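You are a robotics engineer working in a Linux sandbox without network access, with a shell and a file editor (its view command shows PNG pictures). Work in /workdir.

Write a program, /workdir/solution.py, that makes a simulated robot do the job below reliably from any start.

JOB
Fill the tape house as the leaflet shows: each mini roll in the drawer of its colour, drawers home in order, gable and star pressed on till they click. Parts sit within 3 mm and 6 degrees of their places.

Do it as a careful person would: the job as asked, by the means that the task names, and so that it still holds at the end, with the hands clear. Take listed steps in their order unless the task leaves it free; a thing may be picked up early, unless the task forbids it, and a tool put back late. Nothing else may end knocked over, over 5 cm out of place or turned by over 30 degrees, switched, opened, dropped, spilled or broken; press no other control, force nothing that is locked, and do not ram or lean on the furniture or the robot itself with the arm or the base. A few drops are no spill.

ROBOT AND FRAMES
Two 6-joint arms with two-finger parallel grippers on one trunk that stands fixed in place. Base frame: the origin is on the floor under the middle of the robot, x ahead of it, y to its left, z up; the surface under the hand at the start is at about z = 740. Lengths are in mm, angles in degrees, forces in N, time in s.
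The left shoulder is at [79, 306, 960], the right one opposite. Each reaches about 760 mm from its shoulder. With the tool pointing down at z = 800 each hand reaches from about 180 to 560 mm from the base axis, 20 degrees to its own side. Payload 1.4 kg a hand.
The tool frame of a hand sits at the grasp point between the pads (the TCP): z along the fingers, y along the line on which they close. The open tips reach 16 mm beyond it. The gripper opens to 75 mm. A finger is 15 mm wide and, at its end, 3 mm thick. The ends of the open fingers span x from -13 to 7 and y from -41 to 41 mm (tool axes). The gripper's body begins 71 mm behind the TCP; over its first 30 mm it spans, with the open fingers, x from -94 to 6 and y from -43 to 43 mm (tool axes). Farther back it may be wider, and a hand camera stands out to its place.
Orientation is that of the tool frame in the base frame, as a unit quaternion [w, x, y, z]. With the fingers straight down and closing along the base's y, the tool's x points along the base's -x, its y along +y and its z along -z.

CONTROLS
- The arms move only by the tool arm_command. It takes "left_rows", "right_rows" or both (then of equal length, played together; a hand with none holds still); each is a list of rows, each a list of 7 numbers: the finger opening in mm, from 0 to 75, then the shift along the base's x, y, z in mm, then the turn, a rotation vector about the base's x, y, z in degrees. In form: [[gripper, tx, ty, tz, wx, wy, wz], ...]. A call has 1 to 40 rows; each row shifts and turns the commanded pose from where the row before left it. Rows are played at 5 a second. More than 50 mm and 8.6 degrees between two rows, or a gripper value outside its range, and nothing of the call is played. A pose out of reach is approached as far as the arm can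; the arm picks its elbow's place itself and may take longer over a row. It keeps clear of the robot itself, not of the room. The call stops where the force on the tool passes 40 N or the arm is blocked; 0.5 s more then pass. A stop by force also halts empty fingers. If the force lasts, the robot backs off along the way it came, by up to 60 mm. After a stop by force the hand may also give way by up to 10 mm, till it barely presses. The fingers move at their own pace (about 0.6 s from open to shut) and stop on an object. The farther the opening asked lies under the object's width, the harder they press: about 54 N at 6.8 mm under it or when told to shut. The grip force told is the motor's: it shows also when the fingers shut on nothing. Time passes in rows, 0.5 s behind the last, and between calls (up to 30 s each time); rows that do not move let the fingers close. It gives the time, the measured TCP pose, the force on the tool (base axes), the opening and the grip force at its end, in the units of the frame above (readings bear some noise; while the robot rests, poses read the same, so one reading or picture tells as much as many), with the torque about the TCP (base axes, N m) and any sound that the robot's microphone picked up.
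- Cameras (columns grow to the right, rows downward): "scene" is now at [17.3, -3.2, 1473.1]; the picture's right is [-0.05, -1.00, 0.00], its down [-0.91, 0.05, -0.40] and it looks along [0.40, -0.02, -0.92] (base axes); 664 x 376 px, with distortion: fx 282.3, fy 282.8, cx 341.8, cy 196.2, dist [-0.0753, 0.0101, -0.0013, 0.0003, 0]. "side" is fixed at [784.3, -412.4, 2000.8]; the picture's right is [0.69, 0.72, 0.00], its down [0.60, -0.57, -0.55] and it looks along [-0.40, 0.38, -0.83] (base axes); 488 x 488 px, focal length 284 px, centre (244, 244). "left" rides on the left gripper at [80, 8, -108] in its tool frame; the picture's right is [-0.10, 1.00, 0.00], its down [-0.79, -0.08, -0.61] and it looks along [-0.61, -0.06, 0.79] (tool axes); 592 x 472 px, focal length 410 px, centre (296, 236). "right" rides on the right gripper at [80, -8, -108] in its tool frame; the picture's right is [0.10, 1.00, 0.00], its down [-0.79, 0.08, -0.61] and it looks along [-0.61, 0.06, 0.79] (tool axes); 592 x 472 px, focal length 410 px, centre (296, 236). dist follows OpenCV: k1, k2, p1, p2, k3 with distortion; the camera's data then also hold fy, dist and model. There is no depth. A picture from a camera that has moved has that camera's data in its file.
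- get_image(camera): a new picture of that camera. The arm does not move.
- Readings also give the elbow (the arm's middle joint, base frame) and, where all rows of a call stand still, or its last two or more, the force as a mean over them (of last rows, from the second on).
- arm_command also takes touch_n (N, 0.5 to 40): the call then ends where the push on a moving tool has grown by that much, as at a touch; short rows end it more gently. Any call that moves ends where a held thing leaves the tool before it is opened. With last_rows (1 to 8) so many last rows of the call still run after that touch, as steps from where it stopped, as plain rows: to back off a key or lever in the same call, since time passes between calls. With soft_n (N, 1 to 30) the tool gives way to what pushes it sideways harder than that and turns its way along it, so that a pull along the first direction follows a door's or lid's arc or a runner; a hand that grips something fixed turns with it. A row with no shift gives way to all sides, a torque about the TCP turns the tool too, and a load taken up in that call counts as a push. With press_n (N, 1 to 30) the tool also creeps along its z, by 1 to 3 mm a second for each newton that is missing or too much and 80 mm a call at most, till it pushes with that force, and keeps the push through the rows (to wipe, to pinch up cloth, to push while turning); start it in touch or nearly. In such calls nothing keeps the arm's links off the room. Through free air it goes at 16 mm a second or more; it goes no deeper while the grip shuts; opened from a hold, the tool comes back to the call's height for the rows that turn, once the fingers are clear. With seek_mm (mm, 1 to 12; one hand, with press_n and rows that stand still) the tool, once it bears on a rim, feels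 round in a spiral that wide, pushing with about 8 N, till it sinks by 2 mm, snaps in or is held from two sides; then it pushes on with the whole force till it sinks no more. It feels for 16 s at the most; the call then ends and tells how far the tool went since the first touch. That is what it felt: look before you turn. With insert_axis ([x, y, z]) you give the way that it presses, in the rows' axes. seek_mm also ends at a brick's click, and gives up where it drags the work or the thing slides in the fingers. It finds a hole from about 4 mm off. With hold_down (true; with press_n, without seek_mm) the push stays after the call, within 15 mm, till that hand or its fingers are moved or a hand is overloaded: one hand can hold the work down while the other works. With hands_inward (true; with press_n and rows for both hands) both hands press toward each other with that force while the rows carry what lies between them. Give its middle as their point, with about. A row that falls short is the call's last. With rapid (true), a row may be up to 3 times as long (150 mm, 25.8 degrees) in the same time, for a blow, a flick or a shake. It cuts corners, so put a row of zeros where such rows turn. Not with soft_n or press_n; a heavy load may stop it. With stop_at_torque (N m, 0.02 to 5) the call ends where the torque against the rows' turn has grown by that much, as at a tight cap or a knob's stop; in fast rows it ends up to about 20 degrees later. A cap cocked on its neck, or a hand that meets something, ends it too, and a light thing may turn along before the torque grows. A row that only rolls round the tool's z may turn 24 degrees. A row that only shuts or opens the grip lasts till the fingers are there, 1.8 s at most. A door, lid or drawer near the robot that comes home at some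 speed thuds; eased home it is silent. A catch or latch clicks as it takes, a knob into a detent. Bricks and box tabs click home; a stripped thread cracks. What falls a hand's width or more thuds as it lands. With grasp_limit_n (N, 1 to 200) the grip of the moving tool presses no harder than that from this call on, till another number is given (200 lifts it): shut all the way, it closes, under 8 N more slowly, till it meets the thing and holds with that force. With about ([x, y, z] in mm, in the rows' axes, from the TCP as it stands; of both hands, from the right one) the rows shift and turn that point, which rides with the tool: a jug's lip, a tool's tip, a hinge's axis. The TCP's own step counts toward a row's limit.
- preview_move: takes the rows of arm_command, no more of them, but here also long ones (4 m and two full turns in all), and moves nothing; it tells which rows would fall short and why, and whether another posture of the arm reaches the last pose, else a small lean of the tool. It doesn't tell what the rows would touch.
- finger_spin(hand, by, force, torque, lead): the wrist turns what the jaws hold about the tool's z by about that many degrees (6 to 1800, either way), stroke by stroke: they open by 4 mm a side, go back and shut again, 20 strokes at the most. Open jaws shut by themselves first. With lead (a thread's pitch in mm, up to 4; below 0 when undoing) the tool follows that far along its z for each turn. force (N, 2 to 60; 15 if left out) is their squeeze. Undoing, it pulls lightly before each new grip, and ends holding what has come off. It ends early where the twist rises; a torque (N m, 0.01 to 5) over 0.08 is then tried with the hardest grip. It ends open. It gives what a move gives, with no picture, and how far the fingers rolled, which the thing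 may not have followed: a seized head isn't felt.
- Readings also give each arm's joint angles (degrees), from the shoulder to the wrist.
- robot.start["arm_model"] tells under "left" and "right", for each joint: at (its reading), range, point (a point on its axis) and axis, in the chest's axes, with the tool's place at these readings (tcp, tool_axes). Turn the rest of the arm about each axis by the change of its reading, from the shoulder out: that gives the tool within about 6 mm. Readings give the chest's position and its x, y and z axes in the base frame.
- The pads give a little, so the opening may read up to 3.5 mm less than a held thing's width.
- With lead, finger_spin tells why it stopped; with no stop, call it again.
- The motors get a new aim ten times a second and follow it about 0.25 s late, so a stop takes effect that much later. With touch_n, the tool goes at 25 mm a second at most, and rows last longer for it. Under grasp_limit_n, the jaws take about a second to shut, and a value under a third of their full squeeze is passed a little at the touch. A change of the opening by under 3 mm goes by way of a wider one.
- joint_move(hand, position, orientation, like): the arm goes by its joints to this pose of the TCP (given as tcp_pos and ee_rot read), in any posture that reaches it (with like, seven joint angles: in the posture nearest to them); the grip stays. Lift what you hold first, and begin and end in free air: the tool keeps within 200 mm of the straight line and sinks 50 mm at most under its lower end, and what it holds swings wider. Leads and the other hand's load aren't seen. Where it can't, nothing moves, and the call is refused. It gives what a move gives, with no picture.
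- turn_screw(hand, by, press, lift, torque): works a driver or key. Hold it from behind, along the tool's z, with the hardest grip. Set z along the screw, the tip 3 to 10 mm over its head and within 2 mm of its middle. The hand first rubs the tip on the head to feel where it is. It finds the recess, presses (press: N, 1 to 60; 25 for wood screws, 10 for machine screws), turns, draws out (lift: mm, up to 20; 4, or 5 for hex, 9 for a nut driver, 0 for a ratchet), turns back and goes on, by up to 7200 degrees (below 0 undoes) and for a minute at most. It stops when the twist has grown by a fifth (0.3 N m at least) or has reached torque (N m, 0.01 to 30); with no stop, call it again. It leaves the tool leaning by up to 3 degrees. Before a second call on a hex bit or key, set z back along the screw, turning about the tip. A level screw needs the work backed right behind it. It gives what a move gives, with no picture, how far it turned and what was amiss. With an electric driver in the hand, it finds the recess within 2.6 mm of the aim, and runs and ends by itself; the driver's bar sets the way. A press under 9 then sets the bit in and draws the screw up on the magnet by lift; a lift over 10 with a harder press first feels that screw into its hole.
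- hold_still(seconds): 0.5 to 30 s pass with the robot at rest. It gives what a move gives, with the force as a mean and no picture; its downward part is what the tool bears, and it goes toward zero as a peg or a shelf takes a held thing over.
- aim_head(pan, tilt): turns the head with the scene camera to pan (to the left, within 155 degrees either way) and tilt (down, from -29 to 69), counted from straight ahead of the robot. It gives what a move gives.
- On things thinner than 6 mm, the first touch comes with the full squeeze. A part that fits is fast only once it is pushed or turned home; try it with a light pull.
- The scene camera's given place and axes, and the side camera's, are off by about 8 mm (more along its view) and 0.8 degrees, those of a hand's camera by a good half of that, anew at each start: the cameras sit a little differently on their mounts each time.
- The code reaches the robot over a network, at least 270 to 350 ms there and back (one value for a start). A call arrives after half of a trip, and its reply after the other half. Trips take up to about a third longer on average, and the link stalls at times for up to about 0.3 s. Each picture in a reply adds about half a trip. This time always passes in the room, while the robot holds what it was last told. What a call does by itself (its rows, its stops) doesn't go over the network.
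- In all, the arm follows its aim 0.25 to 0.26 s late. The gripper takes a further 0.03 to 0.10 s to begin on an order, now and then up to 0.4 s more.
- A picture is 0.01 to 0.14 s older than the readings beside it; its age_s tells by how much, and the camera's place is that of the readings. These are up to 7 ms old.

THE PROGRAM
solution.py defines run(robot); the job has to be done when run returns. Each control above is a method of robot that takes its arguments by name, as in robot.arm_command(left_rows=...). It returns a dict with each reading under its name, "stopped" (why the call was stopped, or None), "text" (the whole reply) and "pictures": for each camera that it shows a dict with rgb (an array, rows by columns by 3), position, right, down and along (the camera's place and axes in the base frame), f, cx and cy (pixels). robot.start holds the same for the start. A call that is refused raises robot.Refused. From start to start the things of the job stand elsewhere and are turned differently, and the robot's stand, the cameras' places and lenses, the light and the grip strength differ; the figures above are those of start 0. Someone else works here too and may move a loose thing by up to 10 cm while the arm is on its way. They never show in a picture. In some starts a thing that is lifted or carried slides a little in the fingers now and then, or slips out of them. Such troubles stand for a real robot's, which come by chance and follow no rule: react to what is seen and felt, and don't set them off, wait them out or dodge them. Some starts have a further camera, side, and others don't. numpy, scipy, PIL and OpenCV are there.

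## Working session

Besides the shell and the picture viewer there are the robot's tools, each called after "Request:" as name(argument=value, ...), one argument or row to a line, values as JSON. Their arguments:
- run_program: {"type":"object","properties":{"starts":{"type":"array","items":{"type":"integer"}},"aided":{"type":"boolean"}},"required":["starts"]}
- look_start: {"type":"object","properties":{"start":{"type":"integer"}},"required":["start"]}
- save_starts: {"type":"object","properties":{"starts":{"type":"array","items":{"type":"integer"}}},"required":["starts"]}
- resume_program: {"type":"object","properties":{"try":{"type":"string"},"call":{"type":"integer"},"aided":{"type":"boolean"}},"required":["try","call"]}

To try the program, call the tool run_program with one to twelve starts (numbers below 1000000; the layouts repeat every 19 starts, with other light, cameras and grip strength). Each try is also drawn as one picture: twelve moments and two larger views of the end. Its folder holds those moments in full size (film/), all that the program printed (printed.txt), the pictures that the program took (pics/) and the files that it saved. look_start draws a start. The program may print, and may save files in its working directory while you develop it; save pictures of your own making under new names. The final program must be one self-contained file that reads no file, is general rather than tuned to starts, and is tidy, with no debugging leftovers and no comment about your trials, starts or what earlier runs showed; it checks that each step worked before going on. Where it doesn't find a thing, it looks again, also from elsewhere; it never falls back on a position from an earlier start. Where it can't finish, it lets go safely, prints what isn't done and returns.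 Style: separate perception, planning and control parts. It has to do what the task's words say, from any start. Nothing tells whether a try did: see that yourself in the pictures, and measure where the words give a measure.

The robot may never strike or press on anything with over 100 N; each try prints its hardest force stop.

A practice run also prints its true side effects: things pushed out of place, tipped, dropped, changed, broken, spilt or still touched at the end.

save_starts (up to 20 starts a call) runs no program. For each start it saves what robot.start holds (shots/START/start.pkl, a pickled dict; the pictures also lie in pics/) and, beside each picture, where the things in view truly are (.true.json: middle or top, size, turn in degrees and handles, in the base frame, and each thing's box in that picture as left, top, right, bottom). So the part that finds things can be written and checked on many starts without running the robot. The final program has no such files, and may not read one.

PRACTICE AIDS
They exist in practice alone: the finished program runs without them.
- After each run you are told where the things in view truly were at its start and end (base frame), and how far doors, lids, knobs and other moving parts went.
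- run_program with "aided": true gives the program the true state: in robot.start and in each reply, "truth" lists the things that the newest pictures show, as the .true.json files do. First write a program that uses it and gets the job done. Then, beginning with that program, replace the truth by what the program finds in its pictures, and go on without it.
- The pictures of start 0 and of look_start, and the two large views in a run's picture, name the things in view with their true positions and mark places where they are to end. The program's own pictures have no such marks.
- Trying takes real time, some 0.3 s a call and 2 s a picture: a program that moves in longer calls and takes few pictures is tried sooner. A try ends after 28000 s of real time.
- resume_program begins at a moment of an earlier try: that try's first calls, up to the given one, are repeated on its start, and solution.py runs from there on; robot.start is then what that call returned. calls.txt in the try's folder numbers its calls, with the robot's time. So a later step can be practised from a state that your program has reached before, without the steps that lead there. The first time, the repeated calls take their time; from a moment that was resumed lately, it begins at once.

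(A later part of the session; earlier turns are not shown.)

```bash
cd /workdir/dev; grep -n "def slack" -B12 -A22 src/30_kinematics.py; cat > r17.py <<'E'
from m2 import *
import glob
J=[]
for run in glob.glob('../runs/03[02]_start*')+glob.glob('../runs/028_start*'):
    for k,(n,kw,d) in enumerate(logs(run)):
        if n=='arm_command':
            s='left' if 'left_rows' in kw else 'right';j=d[s+'_joint angles']
            if j[3]<30: J.append((j[3],run[8:],k,s[0],j[1]))
J.sort();print(len(J),np.histogram([j[0] for j in J],np.arange(14,31))[0]);print(J[:8]);print(logs(run)[0][2]['arm_model']['left']['joints'][3] if 'joints' in logs(run)[0][2]['arm_model']['left'] else logs(run)[0][2]['arm_model']['left'])
E
python3 r17.py | cut -c1-900; python3 - <<'E'
import sys;sys.path.insert(0,'/workdir/dev')
from m2 import *
L=logs('/workdir/runs/032_start149')
for k in (76,78): print(np.array(L[k][1]['left_rows']).round(1)[:,1:].tolist())
E
```

```text
80-        elbow = bend - np.arctan2(*FOREARM)
81-        return np.stack([-self.side * azimuth, np.degrees(lift), np.degrees(elbow) - 100 * (cosine - 1).clip(0),
82-                         np.degrees(pitch - lift - elbow) + 180, 90 + self.side * sway, self.side * roll], axis=-1)
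83-
84-    def sharpen(self, joints, position):
85-        """Coarsely read joint angles, corrected by the finer reading of the tool's position."""
86-        frames = self.frames(joints)
87-        rates = (step_map(pose(-frames[-1][:3, 3])) @ self.twists(frames))[:3]
88-        miss = position - frames[-1][:3, 3]
89-        return joints + rates.T @ np.linalg.solve(rates @ rates.T + 2.0 * np.eye(3), miss)
90-
91-
92:def slack(joints):
93-    """How many degrees are left to the nearest joint limit."""
94-    return np.minimum(joints - JOINT_LOW, JOINT_HIGH - joints).min(axis=-1)
95-
96-
97-def unstretched(joints, least=21.0):
98-    """Rows of joint angles with the elbow kept from going straight, which shortens the arm by next to nothing."""
99-    bent = joints + np.outer((least - joints[:, 2].clip(13.8)).clip(0), (0, -0.49, 0, -0.51, 0, 0))
100-    bent[:, 2] = bent[:, 2].clip(least)
101-    return bent
102-
103-
104-class ArmModel:
105-    """Where a hand truly is, given its motors' readings and the faults estimated so far."""
106-
107-    shape = PALM
108-    OFFSETS, FLEX, BASE, MOUNT, WANDER = (slice(k, k + 6) for k in range(0, 30, 6))
109-    EXPECTED = np.r_[np.zeros(6), 0, 0.05, 0.2, 0.35, 0.8, 0, 0, 0, 0, 0, -0.8, 0, np.zeros(12)]
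110-    WANDER_SPREAD = np.array([0.5, 0.5, 0.5, 0.08, 0.08, 0.08])
111-    SPREAD = np.r_[1.5, 1.5, 2, 3, 2, 2.5, 0.01, 0.05, 0.15, 0.4, 0.6, 0.01, 10, 10, 10, 0.4, 0.8, 0.1,
112-                   2.5, 2.5, 5, 0.5, 0.5, 0.5, WANDER_SPREAD]
113-    BACKLASH = np.array([0.14, 0.04, 0.02, 0.02, 0.06, 0.05])
114-
45 [ 0  0  1  0  0  0  0  2  3  1  4  4  9  5  6 10]
[(16.0, '030_start139', 733, 'l', 78.0), (21.0, '028_start110', 869, 'l', 79.1), (21.8, '032_start148', 85, 'l', 89.9), (22.1, '028_start110', 106, 'l', 88.9), (22.4, '032_start148', 81, 'l', 89.3), (22.5, '032_start140', 737, 'r', 55.0), (23.0, '032_start148', 83, 'l', 89.2), (24.4, '028_start114', 44, 'r', 61.1)]
[[-0.1, 0.0, -5.9, 0.4, 0.6, -0.0], [1.3, -0.4, 1.8, -0.1, -0.4, -0.7], [3.7, 4.6, 1.6, -0.1, -0.2, 0.6], [0.6, -0.4, 1.5, -0.1, -0.2, -0.0], [0.6, -0.3, 1.3, -0.1, -0.1, -0.0], [0.7, -0.0, 1.2, -0.1, -0.1, -0.0], [0.2, -0.1, 0.6, -0.0, -0.1, -0.0], [0.0, 0.0, 0.0, 0.0, 0.0, 0.0], [0.0, 0.0, 0.0, 0.0, 0.0, 0.0], [0.0, 0.0, 0.0, 0.0, 0.0, 0.0]]
[[2.8, -1.6, 3.4, -0.5, -0.8, 0.0], [-0.1, 2.5, -5.3, 1.0, 0.3, 0.2], [-3.4, 2.0, -17.0, 1.0, 1.7, -0.0], [1.0, 0.6, 3.1, -0.1, -0.2, 0.1], [0.4, -0.2, 2.9, -0.1, -0.2, 0.0], [3.9, -2.1, 25.4, -1.3, -2.3, 0.0], [0.6, -0.2, 6.2, -0.2, -0.5, -0.0], [0.5, 0.3, 5.8, -0.2, -0.5, 0.1], [-0.0, 0.0, 2.6, -0.1, -0.2, 0.0], [0.0, 0.0, 0.0, 0.0, 0.0, 0.0], [0.0, 0.0, 0.0, 0.0, 0.0, 0.0], [0.0, 0.0, 0.0, 0.0, 0.0, 0.0]]Traceback (most recent call last):
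  File "/workdir/dev/r17.py", line 9, in <module>
    J.sort();print(len(J),np.histogram([j[0] for j in J],np.arange(14,31))[0]);print(J[:8]);print(logs(run)[0][2]['arm_model']['left']['joints'][3] if 'joints' in logs(run)[0][2]['arm_model']['left'] else logs(run)[0][2]['arm_model']['left'])
                                                                                                                                                                   ~~~~~~~~~~~~~~~^^^^^^^^^^^^^
KeyError: 'arm_model'
```

```bash
cd /workdir/dev; cat > d12.py <<'E'
from replay import *
run=sys.argv[1];a,b=int(sys.argv[2]),int(sys.argv[3])
def setup(G):
    pl=G['Arm'].play
    def play(s,aims,*x,**k):
        before=s.aim.copy()
        try: return pl(s,aims,*x,**k)
        finally:
            if a<=G['R'].n<=b: print(G['R'].n,s.name[0],'aim before',before.round(1),'aim',np.array(aims[-1]).round(1),s.chain.tool(np.array(aims[-1]))[:3,3].round(1),'meas',s.joints.round(1),'minJ3',np.min(np.array(aims)[:,2]).round(1))
    G['Arm'].play=play
G=replay(run,b+1,setup=setup,quiet=True)
E
python3 d12.py ../runs/032_start149 70 80; python3 - <<'E'
import sys;sys.path.insert(0,'/workdir/dev')
from m2 import *
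L=logs('/workdir/runs/032_start149')
for k in (72,74,76,78): d=L[k][2];print(k,d['left_elbow'],d['left_wrist_torque'],d['right_tcp_pos'],d['right_elbow'],d['right_ft_force'])
E
```

```text
70 l aim before [ 20.4  28.8 125.4  22.9  88.1 -99.1] aim [ 20.4  23.5 123.6  28.2  88.1 -99.1] [387.5 218.5 788.5] meas [ 20.6  24.5 124.1  27.8  88.6 -98.8] minJ3 123.6
72 l aim before [ 20.5  23.7 123.5  28.2  88.2 -99.1] aim [ 30.3  63.4  34.7  70.3  75.8 -58.9] [518.5  26.8 858.8] meas [ 30.5  61.5  36.1  70.3  76.2 -58.8] minJ3 34.7
74 l aim before [ 30.1  63.   35.5  70.2  75.8 -59.3] aim [ 31.   65.2  31.2  72.   75.8 -58.1] [517.3  19.6 859.3] meas [ 31.1  65.9  29.9  72.5  76.2 -58.1] minJ3 31.2
76 l aim before [ 31.2  66.   29.6  72.7  75.8 -57.9] aim [ 30.5  69.7  21.9  76.7  75.8 -58.8] [524.4  21.4 860.8] meas [ 30.8  69.3  28.5  72.   76.1 -58.4] minJ3 21.9
78 l aim before [ 30.5  68.1  25.8  74.2  75.8 -58.8] aim [ 30.4  67.8  20.4  77.5  76.7 -58.8] [529.9  22.2 884.9] meas [ 30.8  71.8  28.5  70.5  76.9 -58.7] minJ3 20.4
79 l aim before [ 30.8  71.8  28.5  70.5  76.9 -58.7] aim [ 25.8  54.2  53.8  53.7  62.  -60.8] [527.5  24.8 862.6] meas [ 25.8  54.   52.9  54.9  61.9 -60.1] minJ3 30.2
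72 [279.2, 172.3, 1085.0] [0.0, -0.03, 0.04] [259.4, -339.7, 1007.4] [32.9, -295.9, 1220.5] [0.9, -0.1, -1.1]
74 [283.7, 165.3, 1064.9] [0.04, 0.02, -0.04] [259.5, -339.7, 1007.5] [32.9, -295.9, 1220.5] [0.2, 0.3, -0.4]
76 [287.2, 163.0, 1053.8] [-0.13, -0.25, 0.03] [259.5, -339.6, 1007.5] [32.9, -295.9, 1220.5] [0.0, -0.8, -1.4]
78 [292.6, 159.1, 1040.8] [-0.01, -0.06, -0.02] [259.8, -339.4, 1007.4] [32.9, -295.9, 1220.5] [0.0, -0.1, -1.0]
```

```bash
cd /workdir/dev; grep -n "JOINT_LOW\|JOINT_HIGH" src/30*.py | head -3; cat > r17.py <<'E'
from m2 import *
import glob
J=[]
for run in glob.glob('../runs/03[02]_start*')+glob.glob('../runs/02[678]_start*'):
    for k,(n,kw,d) in enumerate(logs(run)):
        if n=='arm_command':
            s='left' if 'left_rows' in kw else 'right';j=d[s+'_joint angles']
            if j[4]>66: J.append((j[4],j[3],j[5],run[8:],k,s[0]))
J.sort(reverse=True);print(len(J),np.histogram([j[0] for j in J],np.arange(66,91,2))[0]);print(J[:14]);print([j for j in J if j[1]<36][:14])
E
python3 r17.py | cut -c1-900
```

```text
5:JOINT_LOW = np.array([-148.0, -88.0, 22.0, -88.0, 2.0, -118.0])
6:JOINT_HIGH = np.array([173.0, 118.0, 175.0, 88.0, 178.0, 118.0])
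94:    return np.minimum(joints - JOINT_LOW, JOINT_HIGH - joints).min(axis=-1)
2222 [250 183  99  91  95 152 263 345 546 175  22   1]
[(88.0, 16.0, 143.3, '030_start139', 733, 'l'), (87.2, 18.1, 143.1, '027_start101', 659, 'l'), (87.0, 84.6, 89.4, '028_start128', 9, 'r'), (86.8, 29.1, 57.5, '028_start114', 300, 'r'), (86.5, 104.7, 90.9, '032_start146', 137, 'r'), (86.5, 103.9, 90.6, '027_start108', 793, 'r'), (86.5, 102.8, 90.8, '027_start108', 890, 'r'), (86.5, 87.4, 89.4, '026_start94', 7, 'r'), (86.5, 27.6, 134.9, '030_start137', 79, 'r'), (86.4, 105.3, 90.5, '032_start146', 595, 'r'), (86.4, 104.6, 90.8, '032_start146', 763, 'r'), (86.4, 103.8, 90.5, '027_start108', 847, 'r'), (86.3, 104.6, 90.8, '032_start146', 301, 'r'), (86.3, 104.5, 90.6, '032_start146', 807, 'r')]
[(88.0, 16.0, 143.3, '030_start139', 733, 'l'), (87.2, 18.1, 143.1, '027_start101', 659, 'l'), (86.8, 29.1, 57.5, '028_start114', 300, 'r'), (86.5, 27.6, 134.9, '030_start137', 79, 'r'), (85.3, 31.3, 57.3, '026_start76', 313, 'r'), (84.1, 24.4, 62.5, '028_start114', 44, 'r'), (82.6, 32.1, 66.2, '028_start110', 858, 'l'), (81.8, 34.4, 57.2, '028_start114', 305, 'r'), (81.7, 24.6, 62.6, '030_start137', 49, 'r'), (81.4, 35.5, 60.6, '032_start151', 356, 'l'), (81.3, 33.4, 55.9, '026_start76', 320, 'r'), (80.9, 30.7, 116.8, '027_start110', 38, 'l'), (80.1, 34.1, 56.0, '026_start76', 317, 'r'), (80.1, 31.8, 62.7, '028_start114', 30, 'r')]
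```

```bash
cd /workdir/dev; cat > r18.py <<'E'
from m2 import *
import glob
for run in sorted(glob.glob('../runs/03[02]_start*')+glob.glob('../runs/028_start*')):
    y={}
    for k,(n,kw,d) in enumerate(logs(run)):
        T=d.get('truth')
        if not T: continue
        T=T if isinstance(T,list) else sum(T.values(),[])
        for t in T:
            if t['name'] in('star','gable'): y.setdefault(t['name'],[]).append(t['yaw'])
    print(run[-3:],*[f"{k[0]} {v[0]:.0f}>{v[-1]:.0f}" for k,v in sorted(y.items())],end=' | ')
E
python3 r18.py; echo; grep -n "mount star" -A14 ../runs/032_start148/notes.txt | cut -c1-140; ls ../runs/032_start148/pics | tail -3;  ls ../runs/032_start147/pics | tail -3
```

```text
103 g -90>-91 | 109 | 110 | 111 | 112 g -90>-94 s -115>-94 | 113 | 114 | 115 | 122 g -90>-90 | 128 | 129 | 130 | 109 | 111 | 130 | 131 | 132 | 133 | 134 | 135 | 136 | 137 | 138 | 139 | 140 | 141 | 142 | 143 | 144 | 145 | 146 | 147 | 148 g -102>-92 s -74>87 | 149 | 150 | 151 | 
835:[811 1445] mount star gable
836-[811 1445] pick right star Grasp(w12 tilt40)
837-[814 1453]    see star 0.55/0.88 m0 [ 1.3 -0.8 -0.1 -0.3 -1.6  1.8]
838-[815 1456]    str err [ 0.1  1.3  0.6  0.  -0.   0. ] w31.6 
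839-[816 1456]    see star 0.52/0.99 m0 [ 1.4 -0.8 -0.1 -0.  -1.6  2.2]
840-[816 1456] clasp right star Grasp(w12 tilt40)
841-[818 1460]    str err [-1.3 -0.  -1.6  0.  -0.1 -0. ] w11.4 
842-[819 1460]    see star 0.51/0.79 m0 [ 0.5  0.3  3.2  0.8 -0.1  0.6]
843-[819 1460] run
844-[823 1470]    see gable 0.73/0.81 m0 [-0.5 -0.6  1.  -0.4 -0.9  0. ] star 0.32/0.75 m0 [0.5 0.7 3.5 0.5 0.  0.8]
845-[824 1473]    nudge [ 0.8 -4.2 -2.9] -> [ 2.7 -1.1  0.5] J [1, 2, 3, 4, 5, 6]
846-[826 1473]    see gable 0.74/0.81 m0 [-0.7 -0.6  1.2 -0.4 -0.8  0.2] star 0.31/0.77 m0 [0.5 0.6 3.5 0.5 0.1 0.9]
847-[827 1476]    str err [-0.6  0.3 -0.5  0.3 -0.1  0.1] w11.4 
848-[829 1476]    see gable 0.67/0.81 m0 [-0.8 -0.6  1.2 -0.4 -0.8  0.2] star 0.38/0.72 m0 [0.5 0.5 3.5 0.4 0.1 1. ]
849-[830 1479]    str err [ 0.1  1.7  2.6  0.3 -0.3 -0.2] w11.4 
901_left.png
904_right.json
904_right.png
952_left.png
955_right.json
955_right.png
```

```bash
cd /workdir/dev; python3 - <<'E'
from PIL import Image
import glob
ims=[]
for r in ('148','147'):
    f=sorted(glob.glob(f'../runs/032_start{r}/pics/*.png'))[-2:]
    ims+=[Image.open(x).convert('RGB') for x in f]
W=Image.new('RGB',(592*2,300*2))
for k,i in enumerate(ims): W.paste(i.crop((0,60,592,360)),(592*(k%2),300*(k//2)))
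W.save('../v/a.png')
E
```

```text
(no output)
```

View /workdir/v/a.png

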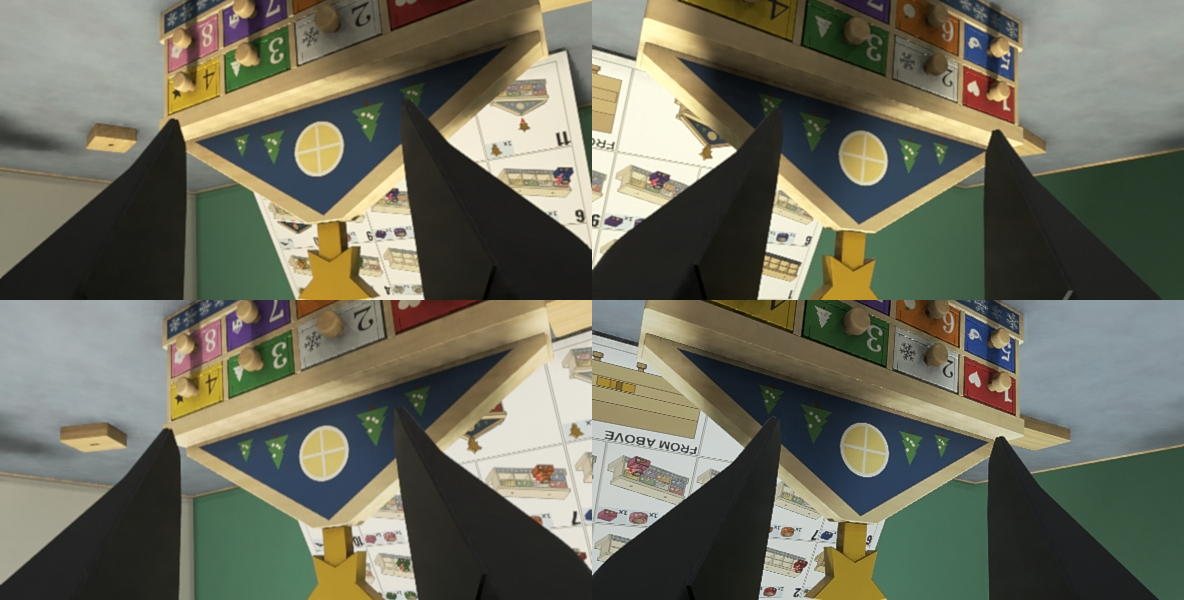

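```bash
cd /workdir/dev; ./e <<'E'
sub('60','''SCREENS = {HOUSE: 8.0, GABLE: 8.0, LEAFLET: 14.0}  # Tall things, and the room that a line of sight needs from them.''',
'''# The things that can hide another one, and the room that a line of sight needs from them.
SCREENS = {HOUSE: 8.0, GABLE: 8.0, LEAFLET: 14.0, DRAWER: 1.0}''')
sub('60','''    def blind(self, tools, heights=0.0):
        """Whether something tall hides the fingers' place at each tool pose from the camera, raised by some height."""''',
'''    def blind(self, tools, heights=0.0, screens=None):
        """Whether something hides the fingers' place at each tool pose from the camera, raised by some height."""''')
sub('60','''for part in self.obstacles if part[0] in SCREENS]''','''for part in screens or self.obstacles if part[0] in SCREENS]''')
sub('64','''    costs = strain(space.arm, tools) + 40.0 * space.blind(tools)
''','''    stretch = 36.0 - space.arm.solve(shift(z=lifts) @ tools)[:, 2]
    costs = strain(space.arm, tools) + 40.0 * space.blind(tools) + 4.0 * stretch.clip(0) * (tools[:, 2, 3] > TABLE + 50)
''')
sub('64','''            blockers = tuple(other for other in loose if room_among(placed([other]), *hand).min() < 4
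''','''            blockers = tuple(other for other in loose if room_among(placed([other]), *hand).min() < 4
                             or space.blind(tools[:1], move.grasp.lift, placed([other]))[0]
''')
cut('75','def reach(arm, thing, grasp):','def clasp(','''def reach(arm, thing, grasp):
    """Brings the hand down to a grasp."""
    def tool(height=0.0):
        return shift(z=height) @ thing.pose @ grasp.landing

    def aim(height, tolerance, tries):
        try:
            settle(arm, lambda: tool(height), [thing], tolerance, tries)
        except Trouble:
            arm.mishaps.append(tool())
            if height < grasp.lift:
                rise(arm, grasp.lift)
            raise

    arm.travel(tool(grasp.lift), grip=grasp.opening)
    aim(grasp.lift, 5.0 if grasp.width > 10 else 1.5, 3)
    thing.root.first_pose = thing.root.home
    arm.straight(tool(), speed=45.0)
    if grasp.width and thing.shape is not HOUSE and not Space(arm.world, arm, [thing]).blind(arm.pose[None])[0]:
        aim(0.0, 2.0, 1)


''')
sub('75','''    arm.set_grip(0.0, grasp_limit_n=25.0 if''','''    if thing.shape is DRAWER and arm.world.borne_by(thing):  # A jolt would shift the roll.
        arm.set_grip(grasp.width + 8.0)
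        arm.set_grip(0.0, grasp_limit_n=4.0)
    arm.set_grip(0.0, grasp_limit_n=25.0 if''')
sub('85','for allowed in (1.6, 1.7, 1.9, 2.1, 2.3):','for allowed in (1.35, 1.4, 1.5, 1.6, 1.8, 2.0, 2.3):')
E
sh mk.sh e20.py; cat e22.py e23.py; grep -n "stow red" -A60 ../runs/032_start144/notes.txt | grep -n "off_aim\|pick\|clasp"
```

```text
def resume(robot,RUN,N,until):
    import sys; sys.path.insert(0,'/workdir/dev'); from replay import Replay
    old=Replay('/workdir/runs/'+RUN, quiet=True)
    class Hybrid:
        start=old.start; Refused=robot.Refused
        def __getattr__(s,name):
            if old.n==N: old.n+=1; note('LIVE')
            return getattr(old if old.n<N else robot,name)
    class Done(BaseException): pass
    st=Job.stow
    def stow(s,c):
        if c==until: raise Done()
        st(s,c)
    Job.stow=stow
    trace(*TRACED)
    try: Job(Hybrid()).run()
    except Done: pass
TRIES=4
def main(robot): resume(robot,'030_start130',158,'white')
3:37-[52 90] pick right pink roll Grasp(w35 tilt0)
9:43-[59 106] clasp right pink roll Grasp(w35 tilt0)
18:52-[68 119] pick left orange roll Grasp(w35 tilt0)
24:58-[75 133] clasp left orange roll Grasp(w35 tilt0)
35:69-[88 158] clasp right house Grasp(w56 tilt30)
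40:74-[93 167] pick right yellow roll Grasp(w35 tilt0)
46:80-[99 175] clasp right yellow roll Grasp(w35 tilt0)
54:88-[108 188] pick left red roll Grasp(w35 tilt30)
60:94-[115 201] clasp left red roll Grasp(w35 tilt30)
```

```bash
cd /workdir/dev; cat > e24.py <<'E'
def main(robot):
    for lim in (25.,4.,7.,2.):
        robot.arm_command(left_rows=[[58.,0,0,0,0,0,0]],grasp_limit_n=25.)
        r=robot.arm_command(left_rows=[[58.,0,0,0,0,0,0]]);t=r['t']
        for _ in range(2):
            r=robot.arm_command(left_rows=[[0.,0,0,0,0,0,0]],grasp_limit_n=lim);print(lim,round(r['t']-t,1),r['left_gripper_width'],r['left_grip_force']);t=r['t']
E
sh mk.sh e24.py; cat rec.py | head -30; sed -n 1,25p mock.py | cut -c1-170
```

```text
# ---- dev only: recorder ----
import pickle, time, traceback, zlib
np.set_printoptions(precision=1, suppress=True, linewidth=200)
class Rec:
    def __init__(s, robot):
        s.robot = robot; s.start = robot.start; s.Refused = robot.Refused; s.n = 0; s.t = 0
        s.f = open('log.pkl', 'wb'); s.out = open('notes.txt', 'w'); s.put('start', {}, robot.start)
    def put(s, name, kw, r):
        d = {k: v for k, v in r.items() if k not in ('arm_model', 'pictures')}
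        d['pictures'] = {c: {k: (zlib.crc32(np.ascontiguousarray(v).tobytes()) if k == 'rgb' else v) for k, v in p.items()} for c, p in r.get('pictures', {}).items()}
        s.last = r; s.t = r.get('t', s.t)
        pickle.dump((name, kw, d), s.f); s.f.flush()
    def note(s, *a):
        print('[%d %.0f]' % (s.n, s.t), *a, file=s.out, flush=True)
    def __getattr__(s, name):
        def call(**kw):
            r = getattr(s.robot, name)(**kw); s.n += 1; s.put(name, kw, r); return r
        return call
def true_pose(t):
    return upright(t['centre'][0], t['centre'][1], 740, t['yaw'] + 90.) @ shift({'little drawer': 6, 'plywood house': -41.7}.get(t['name'], 0))
def run(robot):
    global REC, note
    REC = robot if hasattr(type(robot), 'note') else Rec(robot); note = REC.note
    try: main(REC)
    except Exception:
        note(traceback.format_exc()); print(traceback.format_exc().splitlines()[-1])
    print('calls', REC.n, 't', REC.t, 'cpu %.0f' % time.process_time())
def dump(world, name):
# planning-level mock: python3 mock.py exp.py layouts... [-v] [-j seed]
import sys,glob,pickle,os,time,traceback,types
os.environ['OPENBLAS_NUM_THREADS']='1'
import numpy as np
def source(L):
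    for p in('014','010','009','008'):
        f='/workdir/runs/%s_start%d/world.pkl'%(p,L)
        if os.path.exists(f): return f
SRC=''.join(open(f).read()+'\n\n' for f in sorted(glob.glob('/workdir/dev/src/*.py')))+open('/workdir/dev/rec.py').read()
def build(L,exp,verbose=False,seed=0):
    G={'__name__':'m'};src=SRC+open('/workdir/dev/'+exp).read();open('/tmp/mock_src%d.py'%os.getpid(),'w').write(src)
    exec(compile(src,'/tmp/mock_src%d.py'%os.getpid(),'exec'),G);g=types.SimpleNamespace(**G)
    T,F,rims=pickle.load(open(source(L),'rb'));LOG=G['LOG']=[]
    def note(*a):
        if str(a[0]).startswith('   '): return
        LOG.append(' '.join(map(str,a)))
        if verbose: print('%.0f'%time.process_time(),LOG[-1])
    G['note']=note;G['print']=note;G['dump']=lambda*a:0
    A=g.Arm;rng=np.random.default_rng(seed)
    def init(s,robot,name,world):
        g.ArmModel.__init__(s,name,np.array([0,0,960.]),world.estimate);s.world=world;s.load=s.grasp=None;s.mishaps=[];s.grip=0;s.pending=0;s.robot=robot;s.force=np.zeros
        if not seed: world.estimate.mean[s.slot]=F[len(world.arms)]
        s.read(s.chain.solve(g.upright(*s.chain.shoulder[:2],1010.,0)@g.shift(200.)@g.FINGERS_DOWN),0);s.aim=s.joints;world.arms.append(s)
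    def follow(s,tools,speed=200,grip=None,**o):
        q=s.solve(tools)
```

Request:
run_program(
  starts=[144],
  aided=true,
)

```text
start 144: the program ran to its end; ended at 31 s after 16 calls; force stops 0; side effects: none; picture: runs/033_start144/film.png
truly, at the start (base frame, mm): plywood house middle [559.0, -91.0, 787.0], turned -87.0 degrees; little drawer middle [391.0, -140.0, 753.0], turned -32.0 degrees; mini roll middle [519.0, 196.0, 747.0], turned -155.0 degrees; little drawer middle [444.0, 396.0, 753.0], turned 90.0 degrees; mini roll middle [468.0, -208.0, 747.0], turned -169.0 degrees; little drawer middle [389.0, -621.0, 753.0], turned -48.0 degrees; mini roll middle [665.0, 41.0, 747.0], turned -139.0 degrees; little drawer middle [394.0, 200.0, 753.0], turned 20.0 degrees; mini roll middle [377.0, 12.0, 747.0], turned -136.0 degrees; little drawer middle [677.0, -416.0, 753.0], turned 94.0 degrees; mini roll middle [318.0, -225.0, 747.0], turned -164.0 degrees; little drawer middle [668.0, -143.0, 753.0], turned 14.0 degrees; mini roll middle [455.0, 67.0, 747.0], turned -19.0 degrees; little drawer middle [557.0, 419.0, 753.0], turned 86.0 degrees; mini roll middle [279.0, -430.0, 747.0], turned -165.0 degrees; little drawer middle [548.0, -416.0, 753.0], turned -126.0 degrees
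truly, at the end (base frame, mm): plywood house middle [559.0, -91.0, 787.0], turned -87.0 degrees; little drawer middle [391.0, -140.0, 753.0], turned -32.0 degrees; mini roll middle [519.0, 196.0, 747.0], turned -155.0 degrees; little drawer middle [444.0, 396.0, 753.0], turned 90.0 degrees; mini roll middle [468.0, -208.0, 747.0], turned -169.0 degrees; little drawer middle [389.0, -621.0, 753.0], turned -48.0 degrees; mini roll middle [665.0, 41.0, 747.0], turned -139.0 degrees; little drawer middle [394.0, 200.0, 753.0], turned 20.0 degrees; mini roll middle [377.0, 12.0, 747.0], turned -136.0 degrees; little drawer middle [677.0, -416.0, 753.0], turned 94.0 degrees; mini roll middle [318.0, -225.0, 747.0], turned -164.0 degrees; little drawer middle [668.0, -143.0, 753.0], turned 14.0 degrees; mini roll middle [455.0, 67.0, 747.0], turned -19.0 degrees; little drawer middle [557.0, 419.0, 753.0], turned 86.0 degrees; mini roll middle [279.0, -430.0, 747.0], turned -165.0 degrees; little drawer middle [548.0, -416.0, 753.0], turned -126.0 degrees
25.0 3.7 0.0 26.7
25.0 1.0 0.0 26.8
4.0 4.5 0.4 0.0
4.0 1.0 0.4 0.0
7.0 4.4 0.3 0.1
7.0 1.0 0.3 0.1
2.0 4.5 0.1 0.0
2.0 1.0 0.1 0.0
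calls 16 t 31.1 cpu 1
```

```bash
cd /workdir/dev; ./e <<'E'
sub('75','''        arm.set_grip(grasp.width + 8.0)
''','')
E
sh mk.sh e20.py; timeout 575 python3 mock.py e20.py 2>&1 | cut -c1-260
```

```text
L0/0 cpu18 carry10 slide2 stow0 !!5  ['!! the fingers did not close on the red drawer as they should', 'Could not finish the red roll and drawer, as the fingers did not close on the red drawer as they should.', 'GIVE UP ']
L1/0 cpu15 carry11 slide2 stow0 !!5  ['!! the fingers did not close on the red drawer as they should', 'Could not finish the red roll and drawer, as the fingers did not close on the red drawer as they should.', 'GIVE UP ']
L2/0 cpu17 carry12 slide3 stow0 !!5  ['!! the fingers did not close on the red drawer as they should', 'Could not finish the red roll and drawer, as the fingers did not close on the red drawer as they should.', 'GIVE UP ']
L3/0 cpu15 carry10 slide2 stow0 !!5  ['!! the fingers did not close on the red drawer as they should', 'Could not finish the red roll and drawer, as the fingers did not close on the red drawer as they should.', 'GIVE UP ']
L4/0 cpu17 carry8 slide3 stow0 !!5  ['!! the fingers did not close on the red drawer as they should', 'Could not finish the red roll and drawer, as the fingers did not close on the red drawer as they should.', 'GIVE UP ']
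L5/0 cpu18 carry13 slide2 stow0 !!5  ['!! the fingers did not close on the red drawer as they should', 'Could not finish the red roll and drawer, as the fingers did not close on the red drawer as they should.', 'GIVE UP ']
L6/0 cpu20 carry10 slide2 stow0 !!5  ['!! the fingers did not close on the red drawer as they should', 'Could not finish the red roll and drawer, as the fingers did not close on the red drawer as they should.', 'GIVE UP ']
L7/0 cpu14 carry7 slide1 stow0 !!5  ['!! the fingers did not close on the red drawer as they should', 'Could not finish the red roll and drawer, as the fingers did not close on the red drawer as they should.', 'GIVE UP ']
L8/0 cpu25 carry10 slide305 stow0 !!5  ['!! the fingers did not close on the red drawer as they should', 'Could not finish the red roll and drawer, as the fingers did not close on the red drawer as they should.', 'GIVE UP ']
L9/0 cpu31 carry12 slide104 stow0 !!5  ['!! the fingers did not close on the red drawer as they should', 'Could not finish the red roll and drawer, as the fingers did not close on the red drawer as they should.', 'GIVE UP ']
L10/0 cpu13 carry8 slide2 stow0 !!5  ['!! the fingers did not close on the red drawer as they should', 'Could not finish the red roll and drawer, as the fingers did not close on the red drawer as they should.', 'GIVE UP ']
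L11/0 cpu11 carry8 slide1 stow0 !!5  ['!! the fingers did not close on the red drawer as they should', 'Could not finish the red roll and drawer, as the fingers did not close on the red drawer as they should.', 'GIVE UP ']
L12/0 cpu15 carry9 slide2 stow0 !!5  ['!! the fingers did not close on the red drawer as they should', 'Could not finish the red roll and drawer, as the fingers did not close on the red drawer as they should.', 'GIVE UP ']
L13/0 cpu23 carry9 slide4 stow0 !!5  ['!! the fingers did not close on the red drawer as they should', 'Could not finish the red roll and drawer, as the fingers did not close on the red drawer as they should.', 'GIVE UP ']
L14/0 cpu13 carry10 slide1 stow0 !!5  ['!! the fingers did not close on the red drawer as they should', 'Could not finish the red roll and drawer, as the fingers did not close on the red drawer as they should.', 'GIVE UP ']
L15/0 cpu26 carry13 slide105 stow0 !!5  ['!! the fingers did not close on the red drawer as they should', 'Could not finish the red roll and drawer, as the fingers did not close on the red drawer as they should.', 'GIVE UP ']
L16/0 cpu10 carry9 slide1 stow0 !!5  ['!! the fingers did not close on the red drawer as they should', 'Could not finish the red roll and drawer, as the fingers did not close on the red drawer as they should.', 'GIVE UP ']
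L17/0 cpu38 carry10 slide2 stow0 !!10  ['!! the fingers did not close on the red drawer as they should', 'Could not finish the red roll and drawer, as the fingers did not close on the red drawer as they should.', 'GIVE UP ']
L18/0 cpu11 carry7 slide1 stow0 !!5  ['!! the fingers did not close on the red drawer as they should', 'Could not finish the red roll and drawer, as the fingers did not close on the red drawer as they should.', 'GIVE UP ']
```

```bash
cd /workdir/dev; grep -n "pending" mock.py | cut -c1-260
```

```text
21:        g.ArmModel.__init__(s,name,np.array([0,0,960.]),world.estimate);s.world=world;s.load=s.grasp=None;s.mishaps=[];s.grip=0;s.pending=0;s.robot=robot;s.force=np.zeros(3)
28:    def set_grip(s,grip,**o): s.opening=grip or s.pending;s.pending=s.pending*bool(grip)
36:    def clasp(arm,thing,grasp,*a): arm.pending=grasp.width;cl(arm,thing,grasp,*a)
```

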